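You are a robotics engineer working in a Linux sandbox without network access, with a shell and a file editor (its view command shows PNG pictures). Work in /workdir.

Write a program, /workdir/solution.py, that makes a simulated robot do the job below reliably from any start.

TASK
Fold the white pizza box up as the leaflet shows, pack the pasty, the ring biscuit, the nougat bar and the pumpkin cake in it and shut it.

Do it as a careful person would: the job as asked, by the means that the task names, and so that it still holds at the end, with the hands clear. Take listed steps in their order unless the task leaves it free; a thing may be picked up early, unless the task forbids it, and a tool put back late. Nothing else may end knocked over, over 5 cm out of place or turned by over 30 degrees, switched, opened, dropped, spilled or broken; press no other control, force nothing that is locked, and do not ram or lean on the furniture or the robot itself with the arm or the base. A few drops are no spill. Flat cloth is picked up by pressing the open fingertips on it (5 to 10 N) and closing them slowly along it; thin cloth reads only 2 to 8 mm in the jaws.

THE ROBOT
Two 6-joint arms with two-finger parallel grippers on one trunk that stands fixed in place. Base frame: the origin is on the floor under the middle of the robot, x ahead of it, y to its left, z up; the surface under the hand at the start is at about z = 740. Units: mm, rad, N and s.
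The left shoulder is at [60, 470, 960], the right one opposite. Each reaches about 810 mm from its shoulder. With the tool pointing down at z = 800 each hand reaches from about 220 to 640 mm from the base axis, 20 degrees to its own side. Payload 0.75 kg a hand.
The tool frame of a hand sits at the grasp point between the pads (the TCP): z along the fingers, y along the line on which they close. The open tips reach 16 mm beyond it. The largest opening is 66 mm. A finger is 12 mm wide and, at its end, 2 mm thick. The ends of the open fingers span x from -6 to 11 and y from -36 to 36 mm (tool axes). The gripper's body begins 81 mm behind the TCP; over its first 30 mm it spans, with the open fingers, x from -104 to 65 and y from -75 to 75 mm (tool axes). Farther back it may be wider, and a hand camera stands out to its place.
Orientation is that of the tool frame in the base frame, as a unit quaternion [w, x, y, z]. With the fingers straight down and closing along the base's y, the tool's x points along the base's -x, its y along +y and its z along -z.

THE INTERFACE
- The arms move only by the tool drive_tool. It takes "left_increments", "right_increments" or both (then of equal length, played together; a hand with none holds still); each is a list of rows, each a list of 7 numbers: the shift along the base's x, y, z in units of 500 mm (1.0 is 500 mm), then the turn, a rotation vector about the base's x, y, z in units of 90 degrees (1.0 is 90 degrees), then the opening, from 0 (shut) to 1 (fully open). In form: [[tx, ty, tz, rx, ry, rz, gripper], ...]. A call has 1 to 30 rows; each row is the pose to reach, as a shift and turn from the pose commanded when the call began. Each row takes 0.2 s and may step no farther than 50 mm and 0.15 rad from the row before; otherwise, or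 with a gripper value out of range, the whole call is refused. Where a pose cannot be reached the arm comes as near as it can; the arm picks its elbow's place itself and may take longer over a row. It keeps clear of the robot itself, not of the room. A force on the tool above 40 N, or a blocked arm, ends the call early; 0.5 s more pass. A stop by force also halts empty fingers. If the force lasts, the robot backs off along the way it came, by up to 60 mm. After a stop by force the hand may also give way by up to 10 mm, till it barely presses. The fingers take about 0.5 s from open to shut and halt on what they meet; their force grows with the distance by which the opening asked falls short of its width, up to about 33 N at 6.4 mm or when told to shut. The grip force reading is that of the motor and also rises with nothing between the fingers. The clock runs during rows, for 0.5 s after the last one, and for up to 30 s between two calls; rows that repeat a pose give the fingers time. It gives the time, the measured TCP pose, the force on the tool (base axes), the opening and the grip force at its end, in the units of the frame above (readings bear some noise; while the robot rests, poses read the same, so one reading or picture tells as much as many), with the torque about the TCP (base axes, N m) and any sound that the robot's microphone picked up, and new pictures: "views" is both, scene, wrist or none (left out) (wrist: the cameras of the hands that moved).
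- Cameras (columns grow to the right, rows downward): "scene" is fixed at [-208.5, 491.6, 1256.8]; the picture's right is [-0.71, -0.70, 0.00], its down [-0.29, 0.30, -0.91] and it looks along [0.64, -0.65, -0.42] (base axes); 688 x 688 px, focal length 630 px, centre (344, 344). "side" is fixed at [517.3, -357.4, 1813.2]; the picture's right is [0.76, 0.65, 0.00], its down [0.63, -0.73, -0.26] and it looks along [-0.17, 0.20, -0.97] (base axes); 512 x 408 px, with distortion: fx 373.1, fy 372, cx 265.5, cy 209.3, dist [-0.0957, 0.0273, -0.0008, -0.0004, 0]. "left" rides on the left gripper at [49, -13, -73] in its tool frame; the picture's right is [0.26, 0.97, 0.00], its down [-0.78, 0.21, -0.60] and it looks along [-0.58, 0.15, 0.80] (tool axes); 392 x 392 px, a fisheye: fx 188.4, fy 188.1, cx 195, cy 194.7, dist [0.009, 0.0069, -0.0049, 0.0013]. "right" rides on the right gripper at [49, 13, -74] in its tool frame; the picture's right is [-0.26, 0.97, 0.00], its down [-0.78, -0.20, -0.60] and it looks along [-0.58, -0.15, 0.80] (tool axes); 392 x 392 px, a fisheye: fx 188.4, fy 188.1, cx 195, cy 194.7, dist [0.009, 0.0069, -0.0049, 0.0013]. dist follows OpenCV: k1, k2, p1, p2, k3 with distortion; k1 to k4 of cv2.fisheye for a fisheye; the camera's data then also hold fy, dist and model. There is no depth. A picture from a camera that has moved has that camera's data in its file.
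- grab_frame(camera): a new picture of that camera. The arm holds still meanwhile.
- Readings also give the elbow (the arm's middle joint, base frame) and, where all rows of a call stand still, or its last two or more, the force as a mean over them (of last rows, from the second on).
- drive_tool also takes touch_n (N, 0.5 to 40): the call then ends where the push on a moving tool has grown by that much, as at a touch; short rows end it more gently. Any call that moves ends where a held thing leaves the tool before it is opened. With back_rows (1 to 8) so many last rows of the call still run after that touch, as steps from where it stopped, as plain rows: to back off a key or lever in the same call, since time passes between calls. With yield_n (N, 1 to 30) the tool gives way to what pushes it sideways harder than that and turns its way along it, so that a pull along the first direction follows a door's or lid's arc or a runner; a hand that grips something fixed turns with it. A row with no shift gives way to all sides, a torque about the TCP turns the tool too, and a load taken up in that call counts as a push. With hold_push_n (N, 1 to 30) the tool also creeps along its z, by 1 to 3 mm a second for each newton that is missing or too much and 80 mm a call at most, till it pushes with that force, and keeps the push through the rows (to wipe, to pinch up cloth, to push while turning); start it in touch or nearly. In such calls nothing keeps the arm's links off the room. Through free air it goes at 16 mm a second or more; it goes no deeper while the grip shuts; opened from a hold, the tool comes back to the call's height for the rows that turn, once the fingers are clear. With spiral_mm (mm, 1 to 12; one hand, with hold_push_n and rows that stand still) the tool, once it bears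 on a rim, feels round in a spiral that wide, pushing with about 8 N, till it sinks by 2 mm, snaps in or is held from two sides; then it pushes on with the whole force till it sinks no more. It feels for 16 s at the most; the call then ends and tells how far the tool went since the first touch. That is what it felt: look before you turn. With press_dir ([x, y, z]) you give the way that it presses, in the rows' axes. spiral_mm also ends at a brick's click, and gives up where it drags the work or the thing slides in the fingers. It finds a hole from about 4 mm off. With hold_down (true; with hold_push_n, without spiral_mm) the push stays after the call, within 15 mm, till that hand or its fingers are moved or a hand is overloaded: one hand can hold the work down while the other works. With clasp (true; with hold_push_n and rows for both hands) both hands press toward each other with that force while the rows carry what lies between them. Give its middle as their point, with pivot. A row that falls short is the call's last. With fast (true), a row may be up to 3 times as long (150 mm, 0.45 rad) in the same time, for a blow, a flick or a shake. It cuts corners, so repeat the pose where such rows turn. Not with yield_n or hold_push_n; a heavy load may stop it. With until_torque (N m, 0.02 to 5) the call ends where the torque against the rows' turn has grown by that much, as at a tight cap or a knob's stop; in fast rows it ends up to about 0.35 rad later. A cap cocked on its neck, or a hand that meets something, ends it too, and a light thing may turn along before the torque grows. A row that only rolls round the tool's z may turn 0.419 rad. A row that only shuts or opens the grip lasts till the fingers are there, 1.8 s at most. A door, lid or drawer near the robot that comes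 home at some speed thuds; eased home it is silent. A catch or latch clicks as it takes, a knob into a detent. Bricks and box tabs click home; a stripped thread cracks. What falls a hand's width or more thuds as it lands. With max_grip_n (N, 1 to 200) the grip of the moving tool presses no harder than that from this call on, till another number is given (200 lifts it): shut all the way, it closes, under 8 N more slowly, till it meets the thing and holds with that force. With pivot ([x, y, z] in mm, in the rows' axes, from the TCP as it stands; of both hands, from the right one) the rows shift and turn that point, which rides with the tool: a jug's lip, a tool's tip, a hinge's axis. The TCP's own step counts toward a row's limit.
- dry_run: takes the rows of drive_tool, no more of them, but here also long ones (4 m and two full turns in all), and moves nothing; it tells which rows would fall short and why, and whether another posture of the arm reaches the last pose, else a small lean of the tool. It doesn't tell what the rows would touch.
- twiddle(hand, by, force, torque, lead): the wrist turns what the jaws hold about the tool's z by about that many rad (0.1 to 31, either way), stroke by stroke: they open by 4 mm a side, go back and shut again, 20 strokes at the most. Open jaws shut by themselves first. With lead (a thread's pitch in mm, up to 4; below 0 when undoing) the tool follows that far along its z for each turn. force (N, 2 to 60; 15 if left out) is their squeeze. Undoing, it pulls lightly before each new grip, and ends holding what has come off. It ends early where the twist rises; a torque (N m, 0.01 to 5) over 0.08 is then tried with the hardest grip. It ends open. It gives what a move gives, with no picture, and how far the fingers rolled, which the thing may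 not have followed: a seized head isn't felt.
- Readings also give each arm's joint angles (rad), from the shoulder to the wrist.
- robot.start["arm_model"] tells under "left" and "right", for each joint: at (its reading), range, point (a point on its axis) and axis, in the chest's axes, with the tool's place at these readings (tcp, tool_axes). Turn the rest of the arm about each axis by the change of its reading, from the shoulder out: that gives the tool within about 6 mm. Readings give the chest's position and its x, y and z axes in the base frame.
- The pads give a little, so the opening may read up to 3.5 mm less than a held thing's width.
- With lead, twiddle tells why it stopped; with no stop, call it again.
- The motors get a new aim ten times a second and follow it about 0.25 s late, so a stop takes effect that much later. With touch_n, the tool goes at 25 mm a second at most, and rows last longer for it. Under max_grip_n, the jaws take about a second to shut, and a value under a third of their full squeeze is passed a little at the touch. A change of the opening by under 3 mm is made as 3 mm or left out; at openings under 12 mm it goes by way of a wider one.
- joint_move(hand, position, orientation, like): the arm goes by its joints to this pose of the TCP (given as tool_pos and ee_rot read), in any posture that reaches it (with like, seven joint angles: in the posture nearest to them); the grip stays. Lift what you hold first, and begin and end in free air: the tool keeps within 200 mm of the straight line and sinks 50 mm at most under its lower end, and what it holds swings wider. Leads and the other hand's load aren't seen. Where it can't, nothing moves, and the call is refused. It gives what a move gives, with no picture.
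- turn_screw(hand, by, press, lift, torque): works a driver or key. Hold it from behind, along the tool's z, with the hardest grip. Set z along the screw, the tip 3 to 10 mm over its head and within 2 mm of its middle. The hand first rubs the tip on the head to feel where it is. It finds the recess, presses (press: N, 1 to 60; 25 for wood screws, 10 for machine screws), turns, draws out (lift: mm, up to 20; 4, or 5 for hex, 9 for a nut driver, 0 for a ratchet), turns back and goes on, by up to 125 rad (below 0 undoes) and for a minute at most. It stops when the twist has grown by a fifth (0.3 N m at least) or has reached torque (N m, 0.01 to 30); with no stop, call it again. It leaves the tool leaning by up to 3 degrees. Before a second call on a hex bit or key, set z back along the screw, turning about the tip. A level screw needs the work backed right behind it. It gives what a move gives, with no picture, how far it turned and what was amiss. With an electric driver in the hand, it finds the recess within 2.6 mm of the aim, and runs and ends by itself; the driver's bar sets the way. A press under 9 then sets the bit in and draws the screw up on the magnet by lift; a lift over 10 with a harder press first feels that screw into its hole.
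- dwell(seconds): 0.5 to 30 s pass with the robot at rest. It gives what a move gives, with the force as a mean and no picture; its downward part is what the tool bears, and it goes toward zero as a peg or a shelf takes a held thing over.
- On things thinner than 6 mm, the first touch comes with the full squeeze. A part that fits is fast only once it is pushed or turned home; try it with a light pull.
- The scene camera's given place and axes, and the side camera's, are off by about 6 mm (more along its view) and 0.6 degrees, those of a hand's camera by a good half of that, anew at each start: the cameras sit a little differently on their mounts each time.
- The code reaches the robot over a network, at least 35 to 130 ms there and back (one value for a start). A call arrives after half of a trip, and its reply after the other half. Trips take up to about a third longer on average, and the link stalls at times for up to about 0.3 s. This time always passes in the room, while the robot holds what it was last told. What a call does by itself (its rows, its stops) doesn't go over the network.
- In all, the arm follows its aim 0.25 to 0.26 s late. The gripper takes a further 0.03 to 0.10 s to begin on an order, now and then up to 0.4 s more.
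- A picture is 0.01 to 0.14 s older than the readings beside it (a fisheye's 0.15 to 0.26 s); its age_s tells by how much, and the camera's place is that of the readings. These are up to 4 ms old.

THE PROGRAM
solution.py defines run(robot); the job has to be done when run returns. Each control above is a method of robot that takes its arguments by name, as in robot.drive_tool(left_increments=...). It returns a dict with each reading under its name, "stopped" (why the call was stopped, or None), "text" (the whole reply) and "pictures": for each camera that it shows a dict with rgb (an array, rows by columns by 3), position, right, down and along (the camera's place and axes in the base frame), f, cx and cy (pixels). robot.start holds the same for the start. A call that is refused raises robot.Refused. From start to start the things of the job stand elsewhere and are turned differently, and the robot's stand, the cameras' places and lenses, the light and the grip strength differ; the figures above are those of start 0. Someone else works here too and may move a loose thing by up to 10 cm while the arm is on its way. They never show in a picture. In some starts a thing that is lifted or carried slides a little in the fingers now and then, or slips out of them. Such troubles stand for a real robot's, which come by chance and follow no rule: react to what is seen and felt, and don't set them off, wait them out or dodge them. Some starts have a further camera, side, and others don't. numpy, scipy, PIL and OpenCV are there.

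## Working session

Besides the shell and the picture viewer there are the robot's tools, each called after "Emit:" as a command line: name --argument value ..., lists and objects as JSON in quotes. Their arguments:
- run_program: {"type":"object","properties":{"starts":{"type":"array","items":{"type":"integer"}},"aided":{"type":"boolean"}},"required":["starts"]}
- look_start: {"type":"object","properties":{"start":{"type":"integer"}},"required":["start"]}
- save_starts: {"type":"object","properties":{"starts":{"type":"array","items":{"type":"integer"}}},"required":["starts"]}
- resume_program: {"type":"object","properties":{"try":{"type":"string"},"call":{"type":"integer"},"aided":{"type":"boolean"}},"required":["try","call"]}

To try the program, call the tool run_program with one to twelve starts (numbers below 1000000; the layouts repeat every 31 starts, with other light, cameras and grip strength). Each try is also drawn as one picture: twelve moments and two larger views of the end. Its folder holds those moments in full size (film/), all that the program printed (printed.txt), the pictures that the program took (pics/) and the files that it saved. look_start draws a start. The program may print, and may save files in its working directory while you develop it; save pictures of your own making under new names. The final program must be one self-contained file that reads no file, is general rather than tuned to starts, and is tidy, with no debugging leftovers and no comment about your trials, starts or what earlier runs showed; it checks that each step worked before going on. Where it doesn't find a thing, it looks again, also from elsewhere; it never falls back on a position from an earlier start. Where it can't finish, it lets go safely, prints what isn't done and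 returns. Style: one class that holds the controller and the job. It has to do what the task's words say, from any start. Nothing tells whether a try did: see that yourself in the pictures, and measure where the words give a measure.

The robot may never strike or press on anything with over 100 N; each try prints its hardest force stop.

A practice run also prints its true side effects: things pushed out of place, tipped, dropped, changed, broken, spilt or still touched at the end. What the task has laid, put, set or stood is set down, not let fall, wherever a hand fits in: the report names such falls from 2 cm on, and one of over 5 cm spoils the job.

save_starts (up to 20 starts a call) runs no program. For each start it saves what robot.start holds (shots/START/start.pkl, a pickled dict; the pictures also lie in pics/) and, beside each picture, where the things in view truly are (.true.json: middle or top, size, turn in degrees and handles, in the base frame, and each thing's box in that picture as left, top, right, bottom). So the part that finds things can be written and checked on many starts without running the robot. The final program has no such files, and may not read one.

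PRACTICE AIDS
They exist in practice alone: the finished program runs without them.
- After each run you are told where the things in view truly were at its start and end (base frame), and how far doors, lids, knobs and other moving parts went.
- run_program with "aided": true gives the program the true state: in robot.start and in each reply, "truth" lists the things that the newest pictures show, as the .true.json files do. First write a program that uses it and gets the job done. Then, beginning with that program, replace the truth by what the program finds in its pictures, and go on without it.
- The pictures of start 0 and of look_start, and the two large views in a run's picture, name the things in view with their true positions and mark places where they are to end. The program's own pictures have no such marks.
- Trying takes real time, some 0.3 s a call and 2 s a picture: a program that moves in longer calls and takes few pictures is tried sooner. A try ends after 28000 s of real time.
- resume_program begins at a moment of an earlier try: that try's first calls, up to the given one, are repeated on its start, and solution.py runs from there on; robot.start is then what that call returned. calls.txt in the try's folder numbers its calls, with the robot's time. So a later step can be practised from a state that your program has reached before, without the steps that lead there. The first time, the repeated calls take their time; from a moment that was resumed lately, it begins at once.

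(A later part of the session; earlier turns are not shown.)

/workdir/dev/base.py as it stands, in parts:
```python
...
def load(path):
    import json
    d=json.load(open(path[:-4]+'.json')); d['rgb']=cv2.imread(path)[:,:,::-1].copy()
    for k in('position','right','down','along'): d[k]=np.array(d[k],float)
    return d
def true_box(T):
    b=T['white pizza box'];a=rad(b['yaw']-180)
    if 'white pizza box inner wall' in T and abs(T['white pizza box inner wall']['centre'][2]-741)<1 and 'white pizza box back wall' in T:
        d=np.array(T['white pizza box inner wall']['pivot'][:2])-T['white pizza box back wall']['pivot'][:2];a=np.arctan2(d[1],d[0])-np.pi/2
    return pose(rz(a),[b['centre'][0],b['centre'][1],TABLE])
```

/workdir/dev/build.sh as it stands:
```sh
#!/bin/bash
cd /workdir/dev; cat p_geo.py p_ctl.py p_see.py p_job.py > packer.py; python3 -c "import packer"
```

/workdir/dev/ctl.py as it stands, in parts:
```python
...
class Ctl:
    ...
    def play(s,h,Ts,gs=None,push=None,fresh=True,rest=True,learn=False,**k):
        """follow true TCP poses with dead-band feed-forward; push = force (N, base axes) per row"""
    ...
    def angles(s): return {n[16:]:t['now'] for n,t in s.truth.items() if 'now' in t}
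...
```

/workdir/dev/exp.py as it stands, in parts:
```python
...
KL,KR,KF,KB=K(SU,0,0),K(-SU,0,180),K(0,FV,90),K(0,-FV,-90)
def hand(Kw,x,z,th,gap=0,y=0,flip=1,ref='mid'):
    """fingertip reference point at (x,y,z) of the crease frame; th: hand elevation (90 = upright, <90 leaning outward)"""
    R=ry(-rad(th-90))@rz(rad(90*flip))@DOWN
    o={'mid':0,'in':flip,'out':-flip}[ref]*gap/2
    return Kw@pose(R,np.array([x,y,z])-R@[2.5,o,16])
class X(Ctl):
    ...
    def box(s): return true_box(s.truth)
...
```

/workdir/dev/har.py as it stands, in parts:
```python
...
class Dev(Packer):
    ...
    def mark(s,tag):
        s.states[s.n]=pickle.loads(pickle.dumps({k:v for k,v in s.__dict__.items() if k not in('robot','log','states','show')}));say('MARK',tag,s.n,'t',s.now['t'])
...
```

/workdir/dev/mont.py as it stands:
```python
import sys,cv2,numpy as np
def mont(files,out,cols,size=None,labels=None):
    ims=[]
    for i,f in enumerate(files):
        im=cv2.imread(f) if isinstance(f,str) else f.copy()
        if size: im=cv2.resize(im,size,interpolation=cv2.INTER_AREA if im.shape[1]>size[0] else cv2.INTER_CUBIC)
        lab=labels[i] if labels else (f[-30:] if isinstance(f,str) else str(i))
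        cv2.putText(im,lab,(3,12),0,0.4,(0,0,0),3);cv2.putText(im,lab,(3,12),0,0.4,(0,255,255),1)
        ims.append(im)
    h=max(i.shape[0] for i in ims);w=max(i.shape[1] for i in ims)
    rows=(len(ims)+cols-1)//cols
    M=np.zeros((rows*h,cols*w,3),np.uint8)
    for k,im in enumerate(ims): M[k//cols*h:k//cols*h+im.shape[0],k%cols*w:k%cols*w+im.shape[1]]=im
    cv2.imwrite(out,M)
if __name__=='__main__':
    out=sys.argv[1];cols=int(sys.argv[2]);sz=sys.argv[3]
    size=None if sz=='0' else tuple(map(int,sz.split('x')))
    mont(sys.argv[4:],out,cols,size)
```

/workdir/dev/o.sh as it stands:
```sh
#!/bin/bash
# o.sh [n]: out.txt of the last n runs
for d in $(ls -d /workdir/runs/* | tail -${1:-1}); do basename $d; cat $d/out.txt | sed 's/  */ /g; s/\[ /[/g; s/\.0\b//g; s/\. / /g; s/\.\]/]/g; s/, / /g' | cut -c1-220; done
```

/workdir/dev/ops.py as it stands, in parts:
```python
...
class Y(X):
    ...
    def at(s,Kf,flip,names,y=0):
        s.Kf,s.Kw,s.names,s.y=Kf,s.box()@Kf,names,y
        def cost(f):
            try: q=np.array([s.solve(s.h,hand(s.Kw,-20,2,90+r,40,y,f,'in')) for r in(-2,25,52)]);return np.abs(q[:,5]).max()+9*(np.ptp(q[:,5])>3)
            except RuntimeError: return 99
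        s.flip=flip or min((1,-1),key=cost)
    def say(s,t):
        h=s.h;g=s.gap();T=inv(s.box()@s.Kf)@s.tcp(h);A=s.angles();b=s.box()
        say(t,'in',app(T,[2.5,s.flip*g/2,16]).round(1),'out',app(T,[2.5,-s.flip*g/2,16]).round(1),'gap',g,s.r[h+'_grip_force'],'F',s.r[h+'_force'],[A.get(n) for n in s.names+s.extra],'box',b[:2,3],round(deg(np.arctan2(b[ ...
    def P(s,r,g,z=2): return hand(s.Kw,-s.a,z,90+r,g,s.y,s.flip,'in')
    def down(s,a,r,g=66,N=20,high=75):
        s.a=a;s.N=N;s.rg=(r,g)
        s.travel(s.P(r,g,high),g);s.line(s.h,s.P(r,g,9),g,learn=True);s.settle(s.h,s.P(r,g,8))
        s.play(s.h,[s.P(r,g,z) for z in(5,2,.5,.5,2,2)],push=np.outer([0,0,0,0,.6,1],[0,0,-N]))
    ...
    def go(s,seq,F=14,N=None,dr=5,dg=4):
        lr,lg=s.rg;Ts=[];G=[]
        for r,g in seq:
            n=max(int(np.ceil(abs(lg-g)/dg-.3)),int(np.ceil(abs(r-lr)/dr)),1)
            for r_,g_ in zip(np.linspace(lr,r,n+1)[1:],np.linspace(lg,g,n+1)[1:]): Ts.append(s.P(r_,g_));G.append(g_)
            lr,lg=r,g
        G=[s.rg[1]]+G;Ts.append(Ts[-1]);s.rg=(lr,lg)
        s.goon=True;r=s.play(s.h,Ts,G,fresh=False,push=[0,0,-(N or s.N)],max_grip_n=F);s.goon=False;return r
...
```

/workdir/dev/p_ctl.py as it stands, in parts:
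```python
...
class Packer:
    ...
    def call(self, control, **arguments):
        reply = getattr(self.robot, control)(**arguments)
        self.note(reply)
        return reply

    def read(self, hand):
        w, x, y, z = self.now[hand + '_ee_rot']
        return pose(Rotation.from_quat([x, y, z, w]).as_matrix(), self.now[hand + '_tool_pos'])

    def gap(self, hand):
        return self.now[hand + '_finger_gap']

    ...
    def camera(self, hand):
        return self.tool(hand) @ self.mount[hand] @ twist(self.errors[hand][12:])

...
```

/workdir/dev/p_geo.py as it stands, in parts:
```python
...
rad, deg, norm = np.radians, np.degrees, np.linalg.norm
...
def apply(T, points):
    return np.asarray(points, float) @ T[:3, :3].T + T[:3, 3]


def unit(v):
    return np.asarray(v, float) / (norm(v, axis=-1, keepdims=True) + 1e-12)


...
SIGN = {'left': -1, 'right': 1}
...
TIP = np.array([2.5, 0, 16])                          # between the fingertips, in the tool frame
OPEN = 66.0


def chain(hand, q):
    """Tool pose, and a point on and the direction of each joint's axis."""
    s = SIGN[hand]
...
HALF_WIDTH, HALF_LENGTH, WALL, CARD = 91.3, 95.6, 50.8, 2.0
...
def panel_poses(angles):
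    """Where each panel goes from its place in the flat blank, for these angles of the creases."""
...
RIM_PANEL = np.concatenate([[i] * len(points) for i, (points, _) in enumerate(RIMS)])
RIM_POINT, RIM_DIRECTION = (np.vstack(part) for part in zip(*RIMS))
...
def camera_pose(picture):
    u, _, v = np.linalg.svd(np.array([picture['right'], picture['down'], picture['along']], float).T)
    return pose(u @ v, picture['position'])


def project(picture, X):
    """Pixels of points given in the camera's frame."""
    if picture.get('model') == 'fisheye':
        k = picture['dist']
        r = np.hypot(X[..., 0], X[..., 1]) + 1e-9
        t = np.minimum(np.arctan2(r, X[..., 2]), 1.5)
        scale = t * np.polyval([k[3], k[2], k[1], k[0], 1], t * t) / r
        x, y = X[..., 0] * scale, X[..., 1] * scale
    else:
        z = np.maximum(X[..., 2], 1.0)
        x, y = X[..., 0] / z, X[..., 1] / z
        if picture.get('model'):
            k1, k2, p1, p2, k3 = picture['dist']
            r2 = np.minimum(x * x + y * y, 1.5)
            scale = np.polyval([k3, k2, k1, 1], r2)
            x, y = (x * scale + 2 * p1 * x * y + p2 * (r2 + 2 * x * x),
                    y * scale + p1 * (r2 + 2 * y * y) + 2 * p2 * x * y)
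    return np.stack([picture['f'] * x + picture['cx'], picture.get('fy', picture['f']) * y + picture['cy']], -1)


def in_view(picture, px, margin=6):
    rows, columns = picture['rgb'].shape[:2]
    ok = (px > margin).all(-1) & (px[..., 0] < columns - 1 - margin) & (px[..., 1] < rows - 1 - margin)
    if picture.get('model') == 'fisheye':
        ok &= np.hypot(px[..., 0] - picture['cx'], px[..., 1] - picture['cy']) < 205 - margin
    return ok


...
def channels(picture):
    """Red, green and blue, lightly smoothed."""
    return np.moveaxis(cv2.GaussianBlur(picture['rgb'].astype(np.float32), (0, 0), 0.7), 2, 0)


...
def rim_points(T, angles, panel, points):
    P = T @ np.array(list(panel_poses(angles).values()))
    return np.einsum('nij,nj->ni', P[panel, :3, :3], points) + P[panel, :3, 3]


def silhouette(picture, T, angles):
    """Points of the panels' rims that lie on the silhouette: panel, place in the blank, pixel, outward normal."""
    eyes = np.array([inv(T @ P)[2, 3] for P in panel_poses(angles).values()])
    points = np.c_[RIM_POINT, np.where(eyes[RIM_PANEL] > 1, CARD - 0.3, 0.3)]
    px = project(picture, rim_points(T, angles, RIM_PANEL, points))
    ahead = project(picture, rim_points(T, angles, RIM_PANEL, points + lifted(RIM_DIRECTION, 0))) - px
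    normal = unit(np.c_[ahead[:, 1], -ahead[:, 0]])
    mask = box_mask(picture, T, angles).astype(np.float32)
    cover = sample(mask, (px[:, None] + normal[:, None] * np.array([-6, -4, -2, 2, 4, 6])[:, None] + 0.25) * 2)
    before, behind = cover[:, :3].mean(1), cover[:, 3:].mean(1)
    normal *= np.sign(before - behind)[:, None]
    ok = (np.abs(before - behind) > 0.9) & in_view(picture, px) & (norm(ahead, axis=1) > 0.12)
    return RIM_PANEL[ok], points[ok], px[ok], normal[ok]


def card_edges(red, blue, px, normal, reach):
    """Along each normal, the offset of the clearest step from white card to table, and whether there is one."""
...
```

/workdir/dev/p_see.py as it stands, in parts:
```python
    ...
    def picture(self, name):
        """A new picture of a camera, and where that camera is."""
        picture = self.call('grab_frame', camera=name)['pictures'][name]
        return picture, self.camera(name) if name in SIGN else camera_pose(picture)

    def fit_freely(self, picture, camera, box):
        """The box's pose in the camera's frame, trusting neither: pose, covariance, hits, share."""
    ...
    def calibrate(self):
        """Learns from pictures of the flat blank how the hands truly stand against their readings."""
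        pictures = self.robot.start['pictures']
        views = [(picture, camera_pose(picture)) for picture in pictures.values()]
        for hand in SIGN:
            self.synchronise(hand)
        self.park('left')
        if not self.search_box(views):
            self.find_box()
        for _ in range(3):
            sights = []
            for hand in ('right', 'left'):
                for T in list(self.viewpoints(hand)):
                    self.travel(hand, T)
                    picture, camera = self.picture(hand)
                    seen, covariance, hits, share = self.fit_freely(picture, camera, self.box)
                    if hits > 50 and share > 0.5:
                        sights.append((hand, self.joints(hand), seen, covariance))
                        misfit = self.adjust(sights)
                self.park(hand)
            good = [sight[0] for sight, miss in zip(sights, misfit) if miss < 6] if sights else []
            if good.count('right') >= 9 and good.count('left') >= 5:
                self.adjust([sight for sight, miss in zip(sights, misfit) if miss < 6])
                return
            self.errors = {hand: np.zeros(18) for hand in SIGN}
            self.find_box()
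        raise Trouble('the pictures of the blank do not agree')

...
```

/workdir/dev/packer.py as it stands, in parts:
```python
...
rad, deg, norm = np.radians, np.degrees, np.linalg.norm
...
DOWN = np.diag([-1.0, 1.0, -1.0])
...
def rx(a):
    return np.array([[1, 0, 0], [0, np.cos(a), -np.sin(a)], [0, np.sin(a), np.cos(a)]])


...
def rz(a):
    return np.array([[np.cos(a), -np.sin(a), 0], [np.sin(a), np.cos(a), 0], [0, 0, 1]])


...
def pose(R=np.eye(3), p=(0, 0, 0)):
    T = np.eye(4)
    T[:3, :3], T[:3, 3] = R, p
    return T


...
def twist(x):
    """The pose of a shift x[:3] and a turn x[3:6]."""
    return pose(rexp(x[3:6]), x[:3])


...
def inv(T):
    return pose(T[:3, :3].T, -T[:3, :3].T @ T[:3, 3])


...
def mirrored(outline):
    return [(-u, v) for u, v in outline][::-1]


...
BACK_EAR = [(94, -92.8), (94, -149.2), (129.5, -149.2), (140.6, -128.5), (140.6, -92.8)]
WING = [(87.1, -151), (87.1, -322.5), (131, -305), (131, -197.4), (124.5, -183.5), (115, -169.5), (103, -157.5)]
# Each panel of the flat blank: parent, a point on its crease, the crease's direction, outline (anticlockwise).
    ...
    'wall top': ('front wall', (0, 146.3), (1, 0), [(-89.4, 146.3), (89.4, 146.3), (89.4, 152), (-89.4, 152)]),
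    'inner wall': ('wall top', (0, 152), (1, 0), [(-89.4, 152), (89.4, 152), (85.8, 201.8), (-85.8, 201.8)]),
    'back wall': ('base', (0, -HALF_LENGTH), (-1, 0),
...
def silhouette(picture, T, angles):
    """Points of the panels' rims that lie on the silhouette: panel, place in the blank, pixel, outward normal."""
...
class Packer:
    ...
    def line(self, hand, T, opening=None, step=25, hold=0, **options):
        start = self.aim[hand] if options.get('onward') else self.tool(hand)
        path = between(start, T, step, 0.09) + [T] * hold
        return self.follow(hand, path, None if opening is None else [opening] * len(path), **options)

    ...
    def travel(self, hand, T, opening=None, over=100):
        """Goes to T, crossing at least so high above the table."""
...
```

Emit:
run_program --starts '[1,13]' --aided true

```text
start 1: the program ran to its end; ended at 116 s after 48 calls; force stops 0; side effects: none; picture: runs/036_start1/film.png
truly, at the start (base frame, mm): white pizza box middle [369.0, -197.0, 741.0], turned 172.0 degrees; pasty middle [497.0, 80.0, 754.0], turned -160.0 degrees; white pizza box inside top [369.0, -199.0, 742.0], turned 172.0 degrees; ring biscuit middle [487.0, 157.0, 753.0], turned -164.0 degrees; nougat bar middle [452.0, 218.0, 753.0], turned -167.0 degrees; pumpkin cake middle [446.0, 276.0, 754.0], turned -162.0 degrees; white pizza box front wall middle [385.0, -77.0, 741.0], turned to -0.0 degrees (shut 90.0, open 0.0); white pizza box wall top middle [389.0, -49.0, 741.0], turned to -0.0 degrees (shut 90.0, open 0.0); white pizza box right front ear middle [270.0, -61.0, 741.0], turned to -0.0 degrees (shut 90.0, open 0.0); white pizza box inner wall middle [393.0, -22.0, 741.0], turned to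 0.0 degrees (shut 90.0, open 0.0); baking sheet middle [470.0, 175.0, 744.0], turned -164.0 degrees; white pizza box right side middle [253.0, -181.0, 741.0], turned to 0.0 degrees (shut 90.0, open 0.0); white pizza box left front ear middle [501.0, -92.0, 741.0], turned to -0.0 degrees (shut 90.0, open 0.0); white pizza box left side middle [484.0, -213.0, 741.0], turned to 0.0 degrees (shut 90.0, open 0.0); white pizza box back wall middle [352.0, -317.0, 741.0], turned to -0.0 degrees (shut 90.0, open 0.0); white pizza box right back ear middle [237.0, -301.0, 741.0], turned to 0.0 degrees (shut 90.0, open 0.0)
truly, at the end (base frame, mm): white pizza box middle [369.0, -197.0, 741.0], turned 172.0 degrees; pasty middle [497.0, 80.0, 754.0], turned -160.0 degrees; white pizza box inside top [369.0, -199.0, 742.0], turned 172.0 degrees; ring biscuit middle [487.0, 157.0, 753.0], turned -164.0 degrees; nougat bar middle [452.0, 218.0, 753.0], turned -167.0 degrees; pumpkin cake middle [446.0, 276.0, 754.0], turned -162.0 degrees; white pizza box back wall middle [352.0, -317.0, 741.0], turned to -0.0 degrees (shut 90.0, open 0.0); white pizza box lid middle [337.0, -432.0, 741.0], turned to 0.0 degrees (shut 90.0, open 0.0); white pizza box right back ear middle [237.0, -301.0, 741.0], turned to 0.0 degrees (shut 90.0, open 0.0); white pizza box right lid wing middle [230.0, -422.0, 741.0], turned to 0.0 degrees (shut 90.0, open 0.0); white pizza box left back ear middle [468.0, -332.0, 741.0], turned to 0.0 degrees (shut 90.0, open 0.0); white pizza box left lid wing middle [443.0, -451.0, 741.0], turned to 0.0 degrees (shut 90.0, open 0.0); white pizza box right side middle [253.0, -181.0, 741.0], turned to 0.0 degrees (shut 90.0, open 0.0); white pizza box lid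 flap middle [322.0, -544.0, 741.0], turned to 0.0 degrees (shut 90.0, open 0.0); white pizza box left side middle [484.0, -213.0, 741.0], turned to 0.0 degrees (shut 90.0, open 0.0); baking sheet middle [470.0, 175.0, 744.0], turned -164.0 degrees
truly, parts that move: white pizza box front wall turns from 90 (shut) to 0 (open) degrees: -0 at the start, -0 to -0 on the way, -0 at the end; white pizza box wall top turns from 90 (shut) to 0 (open) degrees: -0 at the start, -0 to -0 on the way, -0 at the end; white pizza box right front ear turns from 90 (shut) to 0 (open) degrees: -0 at the start, -0 to -0 on the way, -0 at the end; white pizza box inner wall turns from 90 (shut) to 0 (open) degrees: 0 at the start, 0 to 0 on the way, 0 at the end; white pizza box right side turns from 90 (shut) to 0 (open) degrees: 0 at the start, 0 to 0 on the way, 0 at the end; white pizza box left front ear turns from 90 (shut) to 0 (open) degrees: -0 at the start, -0 to -0 on the way, -0 at the end; white pizza box left side turns from 90 (shut) to 0 (open) degrees: 0 at the start, 0 to 0 on the way, 0 at the end; white pizza box back wall turns from 90 (shut) to 0 (open) degrees: -0 at the start, -0 to -0 on the way, -0 at the end

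start 13: the program ran to its end; ended at 322 s after 147 calls; force stops 0; side effects: none; picture: runs/036_start13/film.png
truly, at the start (base frame, mm): white pizza box middle [500.0, -231.0, 741.0], turned -163.0 degrees; pasty middle [502.0, 205.0, 754.0], turned 94.0 degrees; white pizza box inside top [501.0, -232.0, 742.0], turned -163.0 degrees; ring biscuit middle [578.0, 193.0, 753.0], turned 90.0 degrees; nougat bar middle [646.0, 211.0, 753.0], turned 87.0 degrees; pumpkin cake middle [704.0, 201.0, 754.0], turned 92.0 degrees; white pizza box right front ear middle [354.0, -147.0, 741.0], turned to -0.0 degrees (shut 90.0, open 0.0); white pizza box inner wall middle [449.0, -61.0, 741.0], turned to 0.0 degrees (shut 90.0, open 0.0); white pizza box wall top middle [457.0, -88.0, 741.0], turned to -0.0 degrees (shut 90.0, open 0.0); white pizza box front wall middle [465.0, -115.0, 741.0], turned to -0.0 degrees (shut 90.0, open 0.0); white pizza box right side middle [388.0, -264.0, 741.0], turned to 0.0 degrees (shut 90.0, open 0.0); white pizza box left front ear middle [577.0, -81.0, 741.0], turned to -0.0 degrees (shut 90.0, open 0.0); white pizza box left side middle [612.0, -197.0, 741.0], turned to 0.0 degrees (shut 90.0, open 0.0); white pizza box right back ear middle [423.0, -379.0, 741.0], turned to 0.0 degrees (shut 90.0, open 0.0); white pizza box back wall middle [535.0, -347.0, 741.0], turned to -0.0 degrees (shut 90.0, open 0.0)
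truly, at the end (base frame, mm): white pizza box middle [500.0, -231.0, 741.0], turned -163.0 degrees; pasty middle [502.0, 205.0, 754.0], turned 94.0 degrees; white pizza box inside top [501.0, -232.0, 742.0], turned -163.0 degrees; ring biscuit middle [578.0, 193.0, 753.0], turned 90.0 degrees; nougat bar middle [646.0, 211.0, 753.0], turned 87.0 degrees; pumpkin cake middle [704.0, 201.0, 754.0], turned 92.0 degrees; white pizza box right side middle [388.0, -264.0, 741.0], turned to 0.0 degrees (shut 90.0, open 0.0); white pizza box right back ear middle [423.0, -379.0, 741.0], turned to 0.0 degrees (shut 90.0, open 0.0); white pizza box right front ear middle [354.0, -147.0, 741.0], turned to -0.0 degrees (shut 90.0, open 0.0); white pizza box back wall middle [535.0, -347.0, 741.0], turned to -0.0 degrees (shut 90.0, open 0.0); white pizza box front wall middle [465.0, -115.0, 741.0], turned to -0.0 degrees (shut 90.0, open 0.0); white pizza box right lid wing middle [466.0, -493.0, 741.0], turned to 0.0 degrees (shut 90.0, open 0.0); white pizza box wall top middle [457.0, -88.0, 741.0], turned to -0.0 degrees (shut 90.0, open 0.0); white pizza box inner wall middle [449.0, -61.0, 741.0], turned to 0.0 degrees (shut 90.0, open 0.0); baking sheet middle [600.0, 205.0, 744.0], turned 90.0 degrees; white pizza box lid middle [568.0, -458.0, 741.0], turned to 0.0 degrees (shut 90.0, open 0.0)
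truly, parts that move: white pizza box right front ear turns from 90 (shut) to 0 (open) degrees: -0 at the start, -0 to -0 on the way, -0 at the end; white pizza box inner wall turns from 90 (shut) to 0 (open) degrees: 0 at the start, 0 to 0 on the way, 0 at the end; white pizza box wall top turns from 90 (shut) to 0 (open) degrees: -0 at the start, -0 to -0 on the way, -0 at the end; white pizza box front wall turns from 90 (shut) to 0 (open) degrees: -0 at the start, -0 to -0 on the way, -0 at the end; white pizza box right side turns from 90 (shut) to 0 (open) degrees: 0 at the start, 0 to 0 on the way, 0 at the end; white pizza box left front ear turns from 90 (shut) to 0 (open) degrees: -0 at the start, -0 to -0 on the way, -0 at the end; white pizza box left side turns from 90 (shut) to 0 (open) degrees: 0 at the start, 0 to 0 on the way, 0 at the end; white pizza box right back ear turns from 90 (shut) to 0 (open) degrees: 0 at the start, 0 to 0 on the way, 0 at the end
```

```bash
cd /workdir; dev/o.sh 2
```

```text
036_start1
273/0.87 217/0.87 281/0.86 159/0.76 184/0.81 189/0.70 223/0.82 188/0.85 146/0.81 127/0.91 112/0.71 177/0.82 263/0.86 198/0.62 165/0.74 273/0.84 240/0.81 210/0.73 284/0.98 234/0.82
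[1.9 1.8 1.1 1.4 1.6 1.6 1.7 0.9 0.8 1.7 2.1 1.4 1.1 0.7 1.3 1 0.8 1.5 0.7 1.2]
[363.5 -199 ] -8.384681975172468 [369 -197] -7.67122148326199 7.917166194
left [-11.1 -7.9 3.3 75.9 0.8 -46.9 0.1 0.8 0.3 -4.3 3.7 0.3 -0.3 0.6 -0.9 0 -10.3 -4.8]
right [3.5 5.4 4.5 -38 -13.8 -25.7 -0.1 -0.8 -3 -4.8 -9.9 -0.3 3.2 -3.9 -2.2 -5.6 4.1 1.3]
MARK cal 48 t 115.8
036_start13
123/0.86 166/0.81 197/0.77 129/0.42 155/0.56 94/0.30 177/0.56 90/0.31 91/0.32 152/0.60 79/0.29 316/0.99 316/0.99 316/0.99 225/0.69 225/0.69 28/0.09 276/0.87 276/0.87 277/0.87
[1.2 1 1 5 1.4 1.4 0.8 1.4 1 1.3 1 0.8 2.9 1.7 13.7]
[500.8 -235.8] 16.574944501004634 [500 -231] 16.677062361500194 15.716943809
left [0 0 0 0 0 0 0 0 0 0 0 0 0 0 0 0 0 0]
right [0 0 0 0 0 0 0 0 0 0 0 0 0 0 0 0 0 0]
Traceback (most recent call last):
 File "/workdir/dev/har.py" line 41 in run
 try: f(robot)
 ~^^^^^^^
 File "solution.py" line 11 in run
 try: c.calibrate()
 ~~~~~~~~~~~^^
 File "/workdir/dev/packer.py" line 646 in calibrate
 raise Trouble('the pictures of the blank do not agree')
packer.Trouble: the pictures of the blank do not agree
```

```bash
cd /workdir; cat > dev/v.py <<'E'
import sys,glob,pickle; sys.path.insert(0,'/workdir/dev')
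from packer import *
from mont import mont
def logs(run): return pickle.load(open(sorted(glob.glob(f'/workdir/runs/{run}*'))[-1]+'/log.pkl','rb'))
def over(p,T,ang,z=1.5,col=(0,0,255),im=None):
    if im is None: im=cv2.resize(np.ascontiguousarray(p['rgb'][:,:,::-1]),None,fx=z,fy=z,interpolation=cv2.INTER_CUBIC)
    if T is not None:
        for q in silhouette(p,T,ang)[2]: cv2.circle(im,tuple(map(int,((q+.5)*z-.5)*8)),6,col,-1,cv2.LINE_AA,3)
    return im
if __name__=='__main__':
    # v.py run cams slice cols zoom
    L=[l for l in logs(sys.argv[1]) if l['name'] in sys.argv[2]];a=sys.argv[3]
    L=L[slice(*[int(x) if x else None for x in a.split(':')])] if ':' in a else [L[int(i)] for i in a.split(',')]
    z=float(sys.argv[5]);ims=[over(l['p'],None if l['box'] is None or len(sys.argv)>6 else inv(l['cam'])@l['box'],l['angles'],z) for l in L]
    mont(ims,'/workdir/dev/m1.png',int(sys.argv[4]),ims[0].shape[1::-1],[str(l['n']) for l in L])
E
python3 dev/v.py 036_start13 left 0:8 4 1
```

```text
(no output)
```

View /workdir/dev/m1.png

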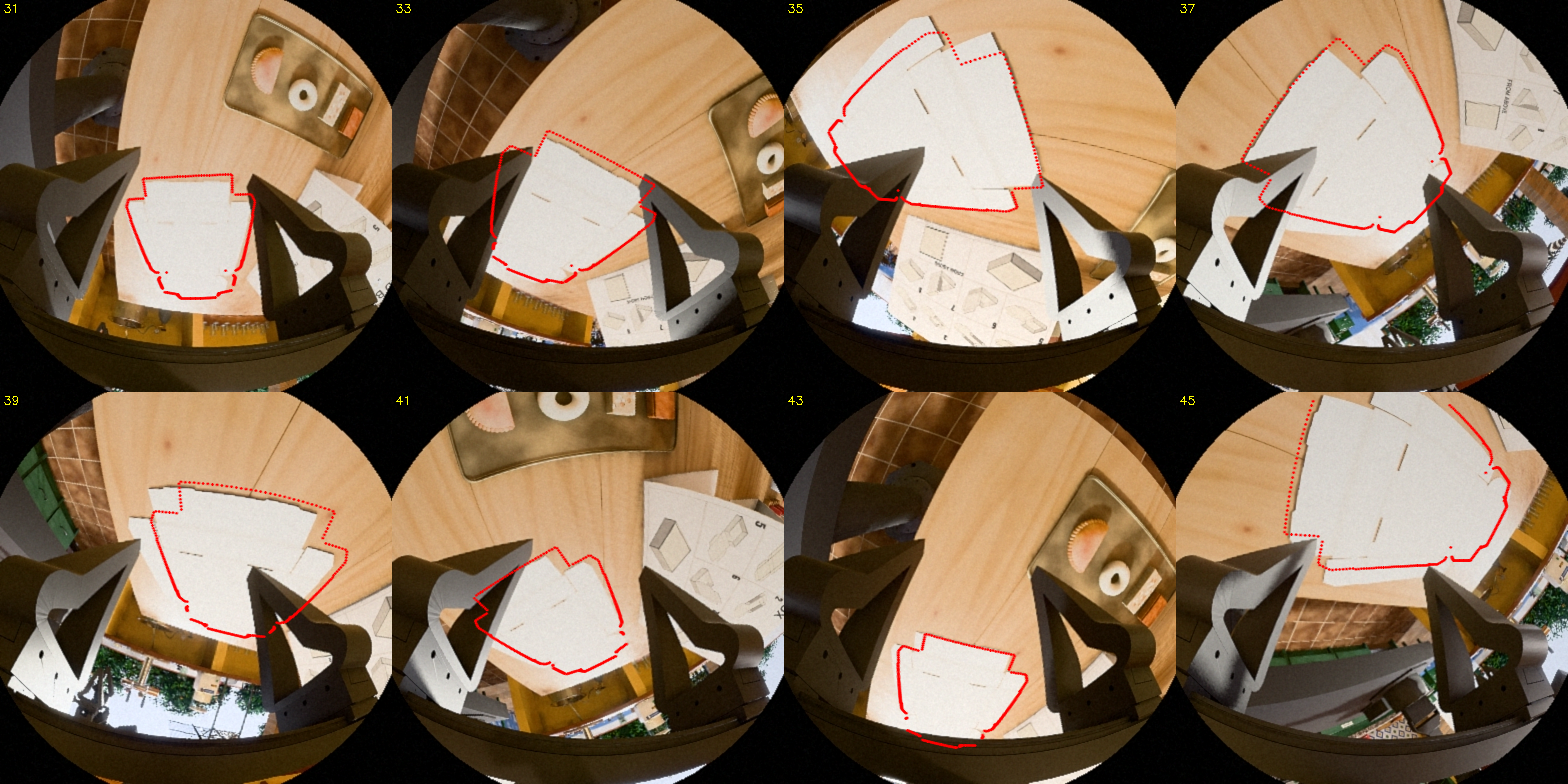

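```bash
cd /workdir/dev; python3 - <<'E'
s=open('p_geo.py').read()
s=s.replace('''    if picture.get('model') == 'fisheye':
        ok &= np.hypot(px[..., 0] - picture['cx'], px[..., 1] - picture['cy']) < 205 - margin
    return ok
''','''    if 'clear' in picture:
        ok &= map_coordinates(picture['clear'], [px[..., 1], px[..., 0]], order=0) > 0
    return ok


def clear_part(picture, tool, gap):
    """The part of a hand camera's picture that its own gripper doesn't hide; tool is in the camera's frame."""
    clear = np.zeros(picture['rgb'].shape[:2], np.uint8)
    cv2.circle(clear, (int(picture['cx']), int(picture['cy'])), 203, 1, -1)
    for side in (1, -1):
        corners = FINGER * [1, side, 1] + [0, side * gap / 2, 0]
        edges = np.linspace(corners[:-4], corners[4:], 5).reshape(-1, 3)
        cv2.fillConvexPoly(clear, cv2.convexHull(np.int32(project(picture, apply(tool, edges)))), 0)
    rail = project(picture, apply(tool, [[0, y, -66] for y in np.linspace(-110, 110, 23)]))
    cv2.fillPoly(clear, [np.int32(np.vstack([rail, [[rail[-1, 0], 999], [rail[0, 0], 999]]]))], 0)
    return cv2.erode(clear, np.ones((7, 7), np.uint8))
''')
s=s.replace('''OPEN = 66.0
''','''OPEN = 66.0
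# Corners of a finger in the tool frame, y counted outward from its pad's end.
FINGER = np.array([[x, y, z] for xs, ys, z in (((-2, 7), (0, 2), 16), ((-27, 27), (5, 24), -41),
                                               ((-27, 27), (5, 40), -70)) for x in xs for y in ys], float)
''')
s=s.replace('''    eyes = np.array([inv(T @ P)[2, 3] for P in panel_poses(angles).values()])
    points = np.c_[RIM_POINT, np.where(eyes[RIM_PANEL] > 1, CARD - 0.3, 0.3)]
    px = project(picture, rim_points(T, angles, RIM_PANEL, points))
''','''    eyes = np.array([inv(T @ P)[2, 3] for P in panel_poses(angles).values()])
    points = np.c_[RIM_POINT, np.where(eyes[RIM_PANEL] > 1, CARD - 0.3, 0.3)]
    seen = rim_points(T, angles, RIM_PANEL, points)
    px = project(picture, seen)
''')
s=s.replace('''    ok = (np.abs(before - behind) > 0.9) & in_view(picture, px) & (norm(ahead, axis=1) > 0.12)
''','''    spaced = np.diff(np.floor(np.cumsum(norm(ahead, axis=1)) * 2), prepend=-1) > 0
    steep = unit(seen) @ T[:3, 2] < -0.36
    ok = (np.abs(before - behind) > 0.9) & in_view(picture, px) & spaced & steep
''')
open('p_geo.py','w').write(s)
s=open('p_see.py').read()
s=s.replace('''        picture = self.call('grab_frame', camera=name)['pictures'][name]
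        return picture, self.camera(name) if name in SIGN else camera_pose(picture)
''','''        return self.view(name, self.call('grab_frame', camera=name)['pictures'][name])

    def view(self, name, picture):
        if name not in SIGN:
            return picture, camera_pose(picture)
        return dict(picture, clear=clear_part(picture, inv(self.mount[name]), self.gap(name))), self.camera(name)
''')
s=s.replace('''        pictures = self.robot.start['pictures']
        views = [(picture, camera_pose(picture)) for picture in pictures.values()]
''','''        views = [self.view(name, picture) for name, picture in self.robot.start['pictures'].items()]
''')
open('p_see.py','w').write(s)
E
./build.sh; cat > t7.py <<'E'
from v import *
np.set_printoptions(precision=2,suppress=True,linewidth=200)
class S(Packer):
    def __init__(s): s.angles={}
st=pickle.load(open('/workdir/shots/13/start.pkl','rb'));c=S();c.now=st
M={h:inv(c.read(h))@camera_pose(st['pictures'][h]) for h in SIGN}
ims=[];tab=[]
for run in('036_start13','036_start1'):
  for l in logs(run)[:20]:
    p=l['p'];h=l['name'];p['clear']=clear_part(p,inv(M[h]),l['gap'][h]);T,cov,hits,share=c.fit_freely(p,l['cam'],l['box']);print(f'{hits}/{share:.2f}',end=' ')
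    im=over(p,T,{},1);im[p['clear']==0]//=2;im[p['clear']==0,0]+=60;ims.append(im)
    pan,pts,px,n=silhouette(p,T,{});r,_,b=channels(p);o,f=card_edges(r,b,px,n,6)
    k=(pts[:,1]>201)&f;sc=((project(p,apply(T,pts+[0,1,0]))-px)*n).sum(1)
    if share>.7: tab+=list(zip(pts[k,0],(o/sc)[k]))
  print()
tab=np.array(tab);print([(int(u),round(np.median(tab[tab[:,0]==u,1]),1)) for u in np.unique(tab[:,0])])
mont(ims[12:16],'m1.png',4,(392,392))
E
python3 t7.py | sed 's/np.float64//g'
```

```text
182/0.99 114/0.86 158/0.92 111/0.92 170/0.99 115/0.99 132/0.99 133/0.99 120/1.00 108/0.99 140/1.00 174/0.99 86/0.53 64/0.82 115/0.78 111/0.90 85/0.88 75/0.89 102/0.88 113/0.86 
182/0.99 114/0.86 158/0.92 111/0.92 170/0.99 115/0.99 132/0.99 133/0.99 120/1.00 108/0.99 140/1.00 174/0.99 86/0.53 64/0.82 115/0.78 111/0.90 85/0.88 75/0.89 102/0.88 113/0.86 
[(-83, (-0.7)), (-78, (-0.6)), (-73, (-0.4)), (-68, (0.0)), (-63, (1.8)), (-58, (1.9)), (-52, (2.0)), (-47, (1.8)), (-42, (2.0)), (-37, (2.0)), (-32, (0.1)), (-27, (-0.2)), (-22, (-0.4)), (-17, (-0.3)), (-12, (-0.4)), (-7, (-0.3)), (-2, (-0.3)), (2, (-0.3)), (7, (-0.4)), (12, (-0.4)), (17, (-0.3)), (22, (-0.3)), (27, (-0.4)), (32, (0.2)), (37, (1.9)), (42, (1.8)), (47, (1.9)), (52, (1.9)), (58, (2.1)), (63, (2.0)), (68, (0.2)), (73, (-0.8)), (78, (-0.5)), (83, (-0.8))]/workdir/dev/t7.py:14: RuntimeWarning: divide by zero encountered in divide
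  if share>.7: tab+=list(zip(pts[k,0],(o/sc)[k]))
```

View /workdir/dev/m1.png

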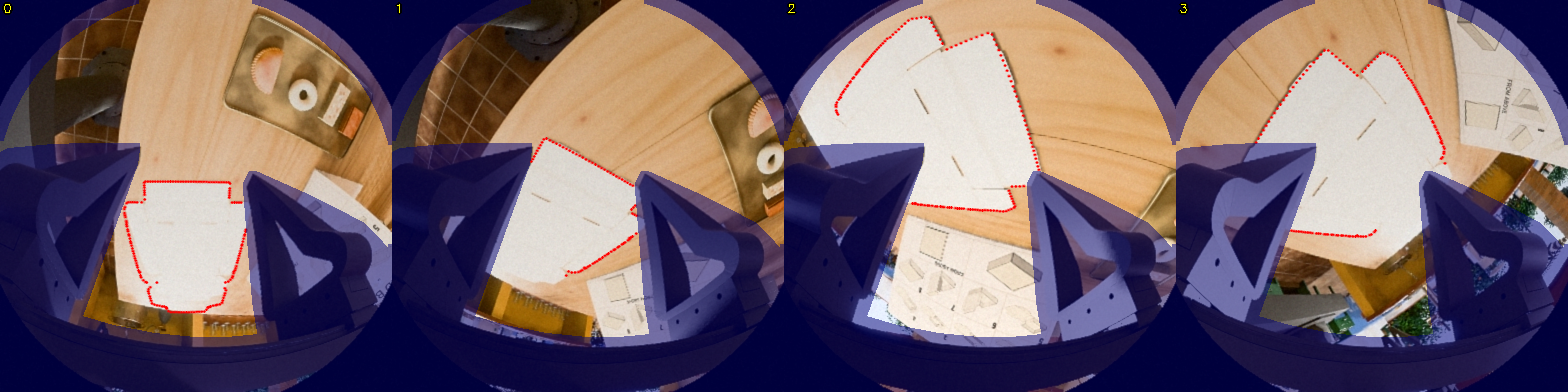

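```bash
cd /workdir; sed -i "s#glob.glob(f'/workdir/runs/{run}\*'))\[-1\]#glob.glob(f'/workdir/runs/{run}'+('' if 'start' in run else '*')))[-1]#" dev/v.py
python3 - <<'E'
s=open('dev/p_geo.py').read()
s=s.replace("""[(-89.4, 152), (89.4, 152), (85.8, 201.8), (-85.8, 201.8)]),""","""[(-89.4, 152), (89.4, 152)] + TABBED_EDGE + mirrored(TABBED_EDGE)),""")
s=s.replace("""WING = [""","""TABBED_EDGE = [(85.8, 201.4), (69, 201.4), (67, 203.7), (34, 203.7), (32, 201.4)]
WING = [""",1)
open('dev/p_geo.py','w').write(s)
E
dev/build.sh; cat > solution.py <<'E'
import sys; sys.path.insert(0,'/workdir/dev')
from ops import *
import packer
@main
def run(robot):
    c=Y(robot,CAL1,('029_start1',227));h='right';l='left'
    S=pickle.load(open('/workdir/runs/036_start1/states.pkl','rb'))[48];e=S['errors'][l];G=true_box(S['truth'])@inv(S['box'])
    c.cal[l]=dict(off=e[:6],base=G@packer.twist(e[6:12]))
    p=np.array([330,60,950.]);c.call('joint_move',hand=l,position=list(p),orientation=[0,1,0,0]);c.cmd[l]=pose(rz(np.pi)@DOWN,p);c.g[l]=50
    c.extra=['wall top','inner wall','left front ear','right front ear','left side','right side'];c.at(KF,0,['front wall'],y=-45)
    c.flip=1 if hand(c.Kw,0,0,90,0,0,1)[0,0]<0 else -1
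    c.down(30,-1,N=16);c.say('down')
    for i in range(5): c.Kw=c.Kw@pose(p=[8,0,0]);c.play(h,[c.P(-1,66)],push=[0,0,-16],fresh=False)
    c.go([(10,62),(22,57),(32,53)]);c.say('held');c.Kw0=c.Kw;Kb=c.box()@KF
    def L(x,z,g):
        T=hand(np.eye(4),x,z,60,g,50,-c.flip,'in');p=np.array([x,50,z]);R=rx(rad(-15));return Kb@pose(R,p-R@p)@T
    c.travel(L(-20,110,50),50,h=l,over=860);c.line(l,L(-30,75,50),learn=True);c.say('L over');say((inv(Kb)@c.tcp(l)-inv(Kb)@L(-30,75,50))[:3,3])
    for w in[(-30,58,50),(-27,45,48),(-21,36,42),(-16,32,38)]:
        c.line(l,L(*w),w[2],step=5,push=[0,0,-3],fresh=False);c.say(f'L{w}');say((inv(Kb)@c.tcp(l)-inv(Kb)@L(*w))[:3,3],c.r['left_force'])
    c.pic('scene');c.mark('hook')
    c.go([(18,44),(3,34)]);c.say('cage')
    c.line(l,L(-28,50,50),50,step=6);c.line(l,L(-15,120,50),50);c.say('L gone');c.line(l,L(100,160,50),50);c.mark('cage');c.pic('scene')
E
```

```text
(no output)
```

Emit:
resume_program --try "029_start1" --call 227 --aided true

```text
start 1: the program ran to its end; ended at 528 s after 25 calls; force stops 1, the hardest at 42 N; side effects: bake box is still touched; bake box front is still touched; bake box roll is still touched; bake box left front ear is still touched; bake box inner is still touched; picture: runs/037_start1/film.png
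truly, at the start (base frame, mm): white pizza box middle [369.0, -197.0, 741.0], turned 172.0 degrees; pasty middle [497.0, 80.0, 754.0], turned -160.0 degrees; white pizza box inside top [369.0, -199.0, 742.0], turned 172.0 degrees; ring biscuit middle [487.0, 157.0, 753.0], turned -164.0 degrees; nougat bar middle [452.0, 218.0, 753.0], turned -167.0 degrees; pumpkin cake middle [446.0, 276.0, 754.0], turned -162.0 degrees; white pizza box front wall middle [385.0, -77.0, 741.0], turned to -0.0 degrees (shut 90.0, open 0.0); white pizza box wall top middle [389.0, -49.0, 741.0], turned to -0.0 degrees (shut 90.0, open 0.0); white pizza box right front ear middle [270.0, -61.0, 741.0], turned to -0.0 degrees (shut 90.0, open 0.0); white pizza box inner wall middle [393.0, -22.0, 741.0], turned to 0.0 degrees (shut 90.0, open 0.0); baking sheet middle [470.0, 175.0, 744.0], turned -164.0 degrees; white pizza box right side middle [253.0, -181.0, 741.0], turned to 0.0 degrees (shut 90.0, open 0.0); white pizza box left front ear middle [501.0, -92.0, 741.0], turned to -0.0 degrees (shut 90.0, open 0.0); white pizza box left side middle [484.0, -213.0, 741.0], turned to 0.0 degrees (shut 90.0, open 0.0); white pizza box back wall middle [352.0, -317.0, 741.0], turned to -0.0 degrees (shut 90.0, open 0.0); white pizza box right back ear middle [237.0, -301.0, 741.0], turned to 0.0 degrees (shut 90.0, open 0.0)
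truly, at the end (base frame, mm): white pizza box middle [382.0, -233.0, 741.0], turned -178.0 degrees; pasty middle [497.0, 80.0, 754.0], turned -160.0 degrees; white pizza box inside top [382.0, -235.0, 743.0], turned -178.0 degrees; ring biscuit middle [487.0, 157.0, 753.0], turned -164.0 degrees; nougat bar middle [452.0, 218.0, 753.0], turned -167.0 degrees; pumpkin cake middle [446.0, 276.0, 754.0], turned -162.0 degrees; white pizza box left front ear middle [447.0, -137.0, 772.0], turned to 86.3 degrees (shut 90.0, open 0.0); white pizza box front wall middle [379.0, -120.0, 759.0], turned to 45.4 degrees (shut 90.0, open 0.0); white pizza box wall top middle [378.0, -100.0, 780.0], turned to 6.4 degrees (shut 90.0, open 0.0); white pizza box inner wall middle [379.0, -121.0, 792.0], turned to 104.1 degrees (shut 90.0, open 0.0); white pizza box right front ear middle [312.0, -141.0, 771.0], turned to 87.0 degrees (shut 90.0, open 0.0); white pizza box left side middle [479.0, -230.0, 766.0], turned to 77.7 degrees (shut 90.0, open 0.0); white pizza box right side middle [286.0, -236.0, 766.0], turned to 79.0 degrees (shut 90.0, open 0.0); white pizza box left back ear middle [455.0, -329.0, 772.0], turned to 79.4 degrees (shut 90.0, open 0.0); white pizza box back wall middle [386.0, -354.0, 741.0], turned to -0.1 degrees (shut 90.0, open 0.0); white pizza box right back ear middle [315.0, -335.0, 771.0], turned to 74.6 degrees (shut 90.0, open 0.0)
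truly, parts that move: white pizza box front wall turns from 90 (shut) to 0 (open) degrees: -0 at the start, -0 to 50.9 on the way, 45.4 at the end; white pizza box wall top turns from 90 (shut) to 0 (open) degrees: -0 at the start, -0 to 6.8 on the way, 6.4 at the end; white pizza box right front ear turns from 90 (shut) to 0 (open) degrees: -0 at the start, -0 to 95.8 on the way, 87 at the end; white pizza box inner wall turns from 90 (shut) to 0 (open) degrees: 0 at the start, 0 to 105.4 on the way, 104.1 at the end; white pizza box right side turns from 90 (shut) to 0 (open) degrees: 0 at the start, 0 to 79 on the way, 79 at the end; white pizza box left front ear turns from 90 (shut) to 0 (open) degrees: -0 at the start, -0 to 94.2 on the way, 86.3 at the end; white pizza box left side turns from 90 (shut) to 0 (open) degrees: 0 at the start, 0 to 79.4 on the way, 77.7 at the end; white pizza box back wall turns from 90 (shut) to 0 (open) degrees: -0 at the start, -0.3 to -0 on the way, -0.1 at the end
```

```bash
cd /workdir; dev/o.sh
```

```text
037_start1
down in [-16.5 -44.5 2.2] out [48.8 -43 1.1] gap 65.3 0.1 F [6.8 6 12.4] [45.5 4.3 77.9 86.8 86.7 77.1 77.1] box [375 -245] -3
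STOP stopped in row 1 (right hand): the force on the tool passed its limit 
held in [-0 -48.4 3.1] out [45.9 -49.7 31.7] gap 54.1 0.1 F [4.7 -0.3 8.2] [45.7 4.3 77.9 84.1 86.6 77.1 77.1] box [377 -229] -1
L over in [0.1 -48.2 3.1] out [45.6 -49.7 31.7] gap 53.8 0 F [4.3 1.1 7.8] [46.2 5.7 94.2 84.1 86.6 77.1 77.1] box [377 -229] -1
[-2.29 0.02 11.8 ]
L(-30 58 50) in [-0 -48.2 3.1] out [45.5 -49.7 31.7] gap 53.8 0 F [4.2 0.7 6.3] [47.6 6.6 104.4 89.5 90.8 78.2 77.5] box [377 -229] -1
[-2.9 -0.39 21.36] [-4.4 7 15.1]
L(-27 45 48) in [0.3 -47.5 2.8] out [46.4 -49 31.6] gap 54.4 0.1 F [5 -1 4.7] [50.1 6.6 104.9 93.7 95.2 78.8 78.3] box [378 -230] -1
[-7.82 -0.15 34.23] [-5.1 6.4 25.1]
L(-21 36 42) in [-0.3 -49.5 2.7] out [45.7 -52.8 31.5] gap 54.4 0.2 F [5 -0.9 5.2] [50.7 6.8 104.8 94.2 95.8 79 78.5] box [380 -232] 1
[-11.31 -1.91 40.02] [-6.1 7.1 29]
L(-16 32 38) in [-0.2 -48.4 2.8] out [45.5 -51.8 31.4] gap 54.1 0.1 F [3.5 -2.6 9.5] [49.7 6.8 105.4 93.9 95 79.4 79] box [381 -232] 1
[-12.22 -2.16 41.61] [-0.7 -2.8 16.5]
MARK hook 247
cage in [0.4 -49.4 2.2] out [39.2 -52 4.2] gap 39 12.3 F [-0.2 -1.8 10.6] [45 6.8 104.6 86.6 87 78.2 79] box [382 -233] 2
L gone in [0.5 -49.3 2.4] out [39.1 -51.5 4.2] gap 38.7 12.8 F [-1.6 -3.9 12.3] [45.3 6.4 104.2 86.3 87 77.7 79] box [382 -233] 2
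MARK cage 251
```

```bash
cd /workdir; python3 - <<'E'
s=open('solution.py').read()
a=s.index("    c.down(30,-1");b=s.index("    c.go([(10,62)")
s=s[:a]+"""    c.a=20;c.travel(c.P(-1,66,100),66);c.line(h,c.P(-1,66,28),66,step=15);c.down(30,-1,N=16,high=14);c.say('down')
"""+s[b:]
s=s.replace("c.say('held');","c.say('held');assert c.angles()['front wall']>80;")
open('solution.py','w').write(s)
E
```

```text
(no output)
```

Emit:
resume_program --try "029_start1" --call 227 --aided true

```text
start 1: the program ran to its end; ended at 524 s after 22 calls; force stops 0; side effects: bake box is still touched; bake box front is still touched; bake box roll is still touched; bake box inner is still touched; picture: runs/038_start1/film.png
truly, at the start (base frame, mm): white pizza box middle [369.0, -197.0, 741.0], turned 172.0 degrees; pasty middle [497.0, 80.0, 754.0], turned -160.0 degrees; white pizza box inside top [369.0, -199.0, 742.0], turned 172.0 degrees; ring biscuit middle [487.0, 157.0, 753.0], turned -164.0 degrees; nougat bar middle [452.0, 218.0, 753.0], turned -167.0 degrees; pumpkin cake middle [446.0, 276.0, 754.0], turned -162.0 degrees; white pizza box front wall middle [385.0, -77.0, 741.0], turned to -0.0 degrees (shut 90.0, open 0.0); white pizza box wall top middle [389.0, -49.0, 741.0], turned to -0.0 degrees (shut 90.0, open 0.0); white pizza box right front ear middle [270.0, -61.0, 741.0], turned to -0.0 degrees (shut 90.0, open 0.0); white pizza box inner wall middle [393.0, -22.0, 741.0], turned to 0.0 degrees (shut 90.0, open 0.0); baking sheet middle [470.0, 175.0, 744.0], turned -164.0 degrees; white pizza box right side middle [253.0, -181.0, 741.0], turned to 0.0 degrees (shut 90.0, open 0.0); white pizza box left front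 ear middle [501.0, -92.0, 741.0], turned to -0.0 degrees (shut 90.0, open 0.0); white pizza box left side middle [484.0, -213.0, 741.0], turned to 0.0 degrees (shut 90.0, open 0.0); white pizza box back wall middle [352.0, -317.0, 741.0], turned to -0.0 degrees (shut 90.0, open 0.0); white pizza box right back ear middle [237.0, -301.0, 741.0], turned to 0.0 degrees (shut 90.0, open 0.0)
truly, at the end (base frame, mm): white pizza box middle [376.0, -233.0, 741.0], turned 177.0 degrees; pasty middle [497.0, 80.0, 754.0], turned -160.0 degrees; white pizza box inside top [376.0, -235.0, 742.0], turned 177.0 degrees; ring biscuit middle [487.0, 157.0, 753.0], turned -164.0 degrees; nougat bar middle [452.0, 218.0, 753.0], turned -167.0 degrees; pumpkin cake middle [446.0, 276.0, 754.0], turned -162.0 degrees; white pizza box left front ear middle [445.0, -143.0, 769.0], turned to 88.7 degrees (shut 90.0, open 0.0); white pizza box front wall middle [380.0, -135.0, 767.0], turned to 83.7 degrees (shut 90.0, open 0.0); white pizza box inner wall middle [379.0, -156.0, 792.0], turned to 106.0 degrees (shut 90.0, open 0.0); white pizza box wall top middle [381.0, -132.0, 794.0], turned to 3.6 degrees (shut 90.0, open 0.0); white pizza box left side middle [470.0, -237.0, 767.0], turned to 84.1 degrees (shut 90.0, open 0.0); white pizza box right front ear middle [316.0, -137.0, 769.0], turned to 88.7 degrees (shut 90.0, open 0.0); white pizza box right side middle [282.0, -229.0, 767.0], turned to 84.1 degrees (shut 90.0, open 0.0); white pizza box left back ear middle [438.0, -334.0, 769.0], turned to 79.5 degrees (shut 90.0, open 0.0); white pizza box back wall middle [371.0, -354.0, 741.0], turned to 0.0 degrees (shut 90.0, open 0.0); white pizza box right back ear middle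 [304.0, -330.0, 769.0], turned to 74.6 degrees (shut 90.0, open 0.0)
truly, parts that move: white pizza box front wall turns from 90 (shut) to 0 (open) degrees: -0 at the start, -0 to 92.2 on the way, 83.7 at the end; white pizza box wall top turns from 90 (shut) to 0 (open) degrees: -0 at the start, -0 to 5.1 on the way, 3.6 at the end; white pizza box right front ear turns from 90 (shut) to 0 (open) degrees: -0 at the start, -0 to 100.3 on the way, 88.7 at the end; white pizza box inner wall turns from 90 (shut) to 0 (open) degrees: 0 at the start, 0 to 106 on the way, 106 at the end; white pizza box right side turns from 90 (shut) to 0 (open) degrees: 0 at the start, 0 to 84.1 on the way, 84.1 at the end; white pizza box left front ear turns from 90 (shut) to 0 (open) degrees: -0 at the start, -0 to 100.2 on the way, 88.7 at the end; white pizza box left side turns from 90 (shut) to 0 (open) degrees: 0 at the start, 0 to 84.1 on the way, 84.1 at the end; white pizza box back wall turns from 90 (shut) to 0 (open) degrees: -0 at the start, -0.2 to -0 on the way, 0 at the end
```

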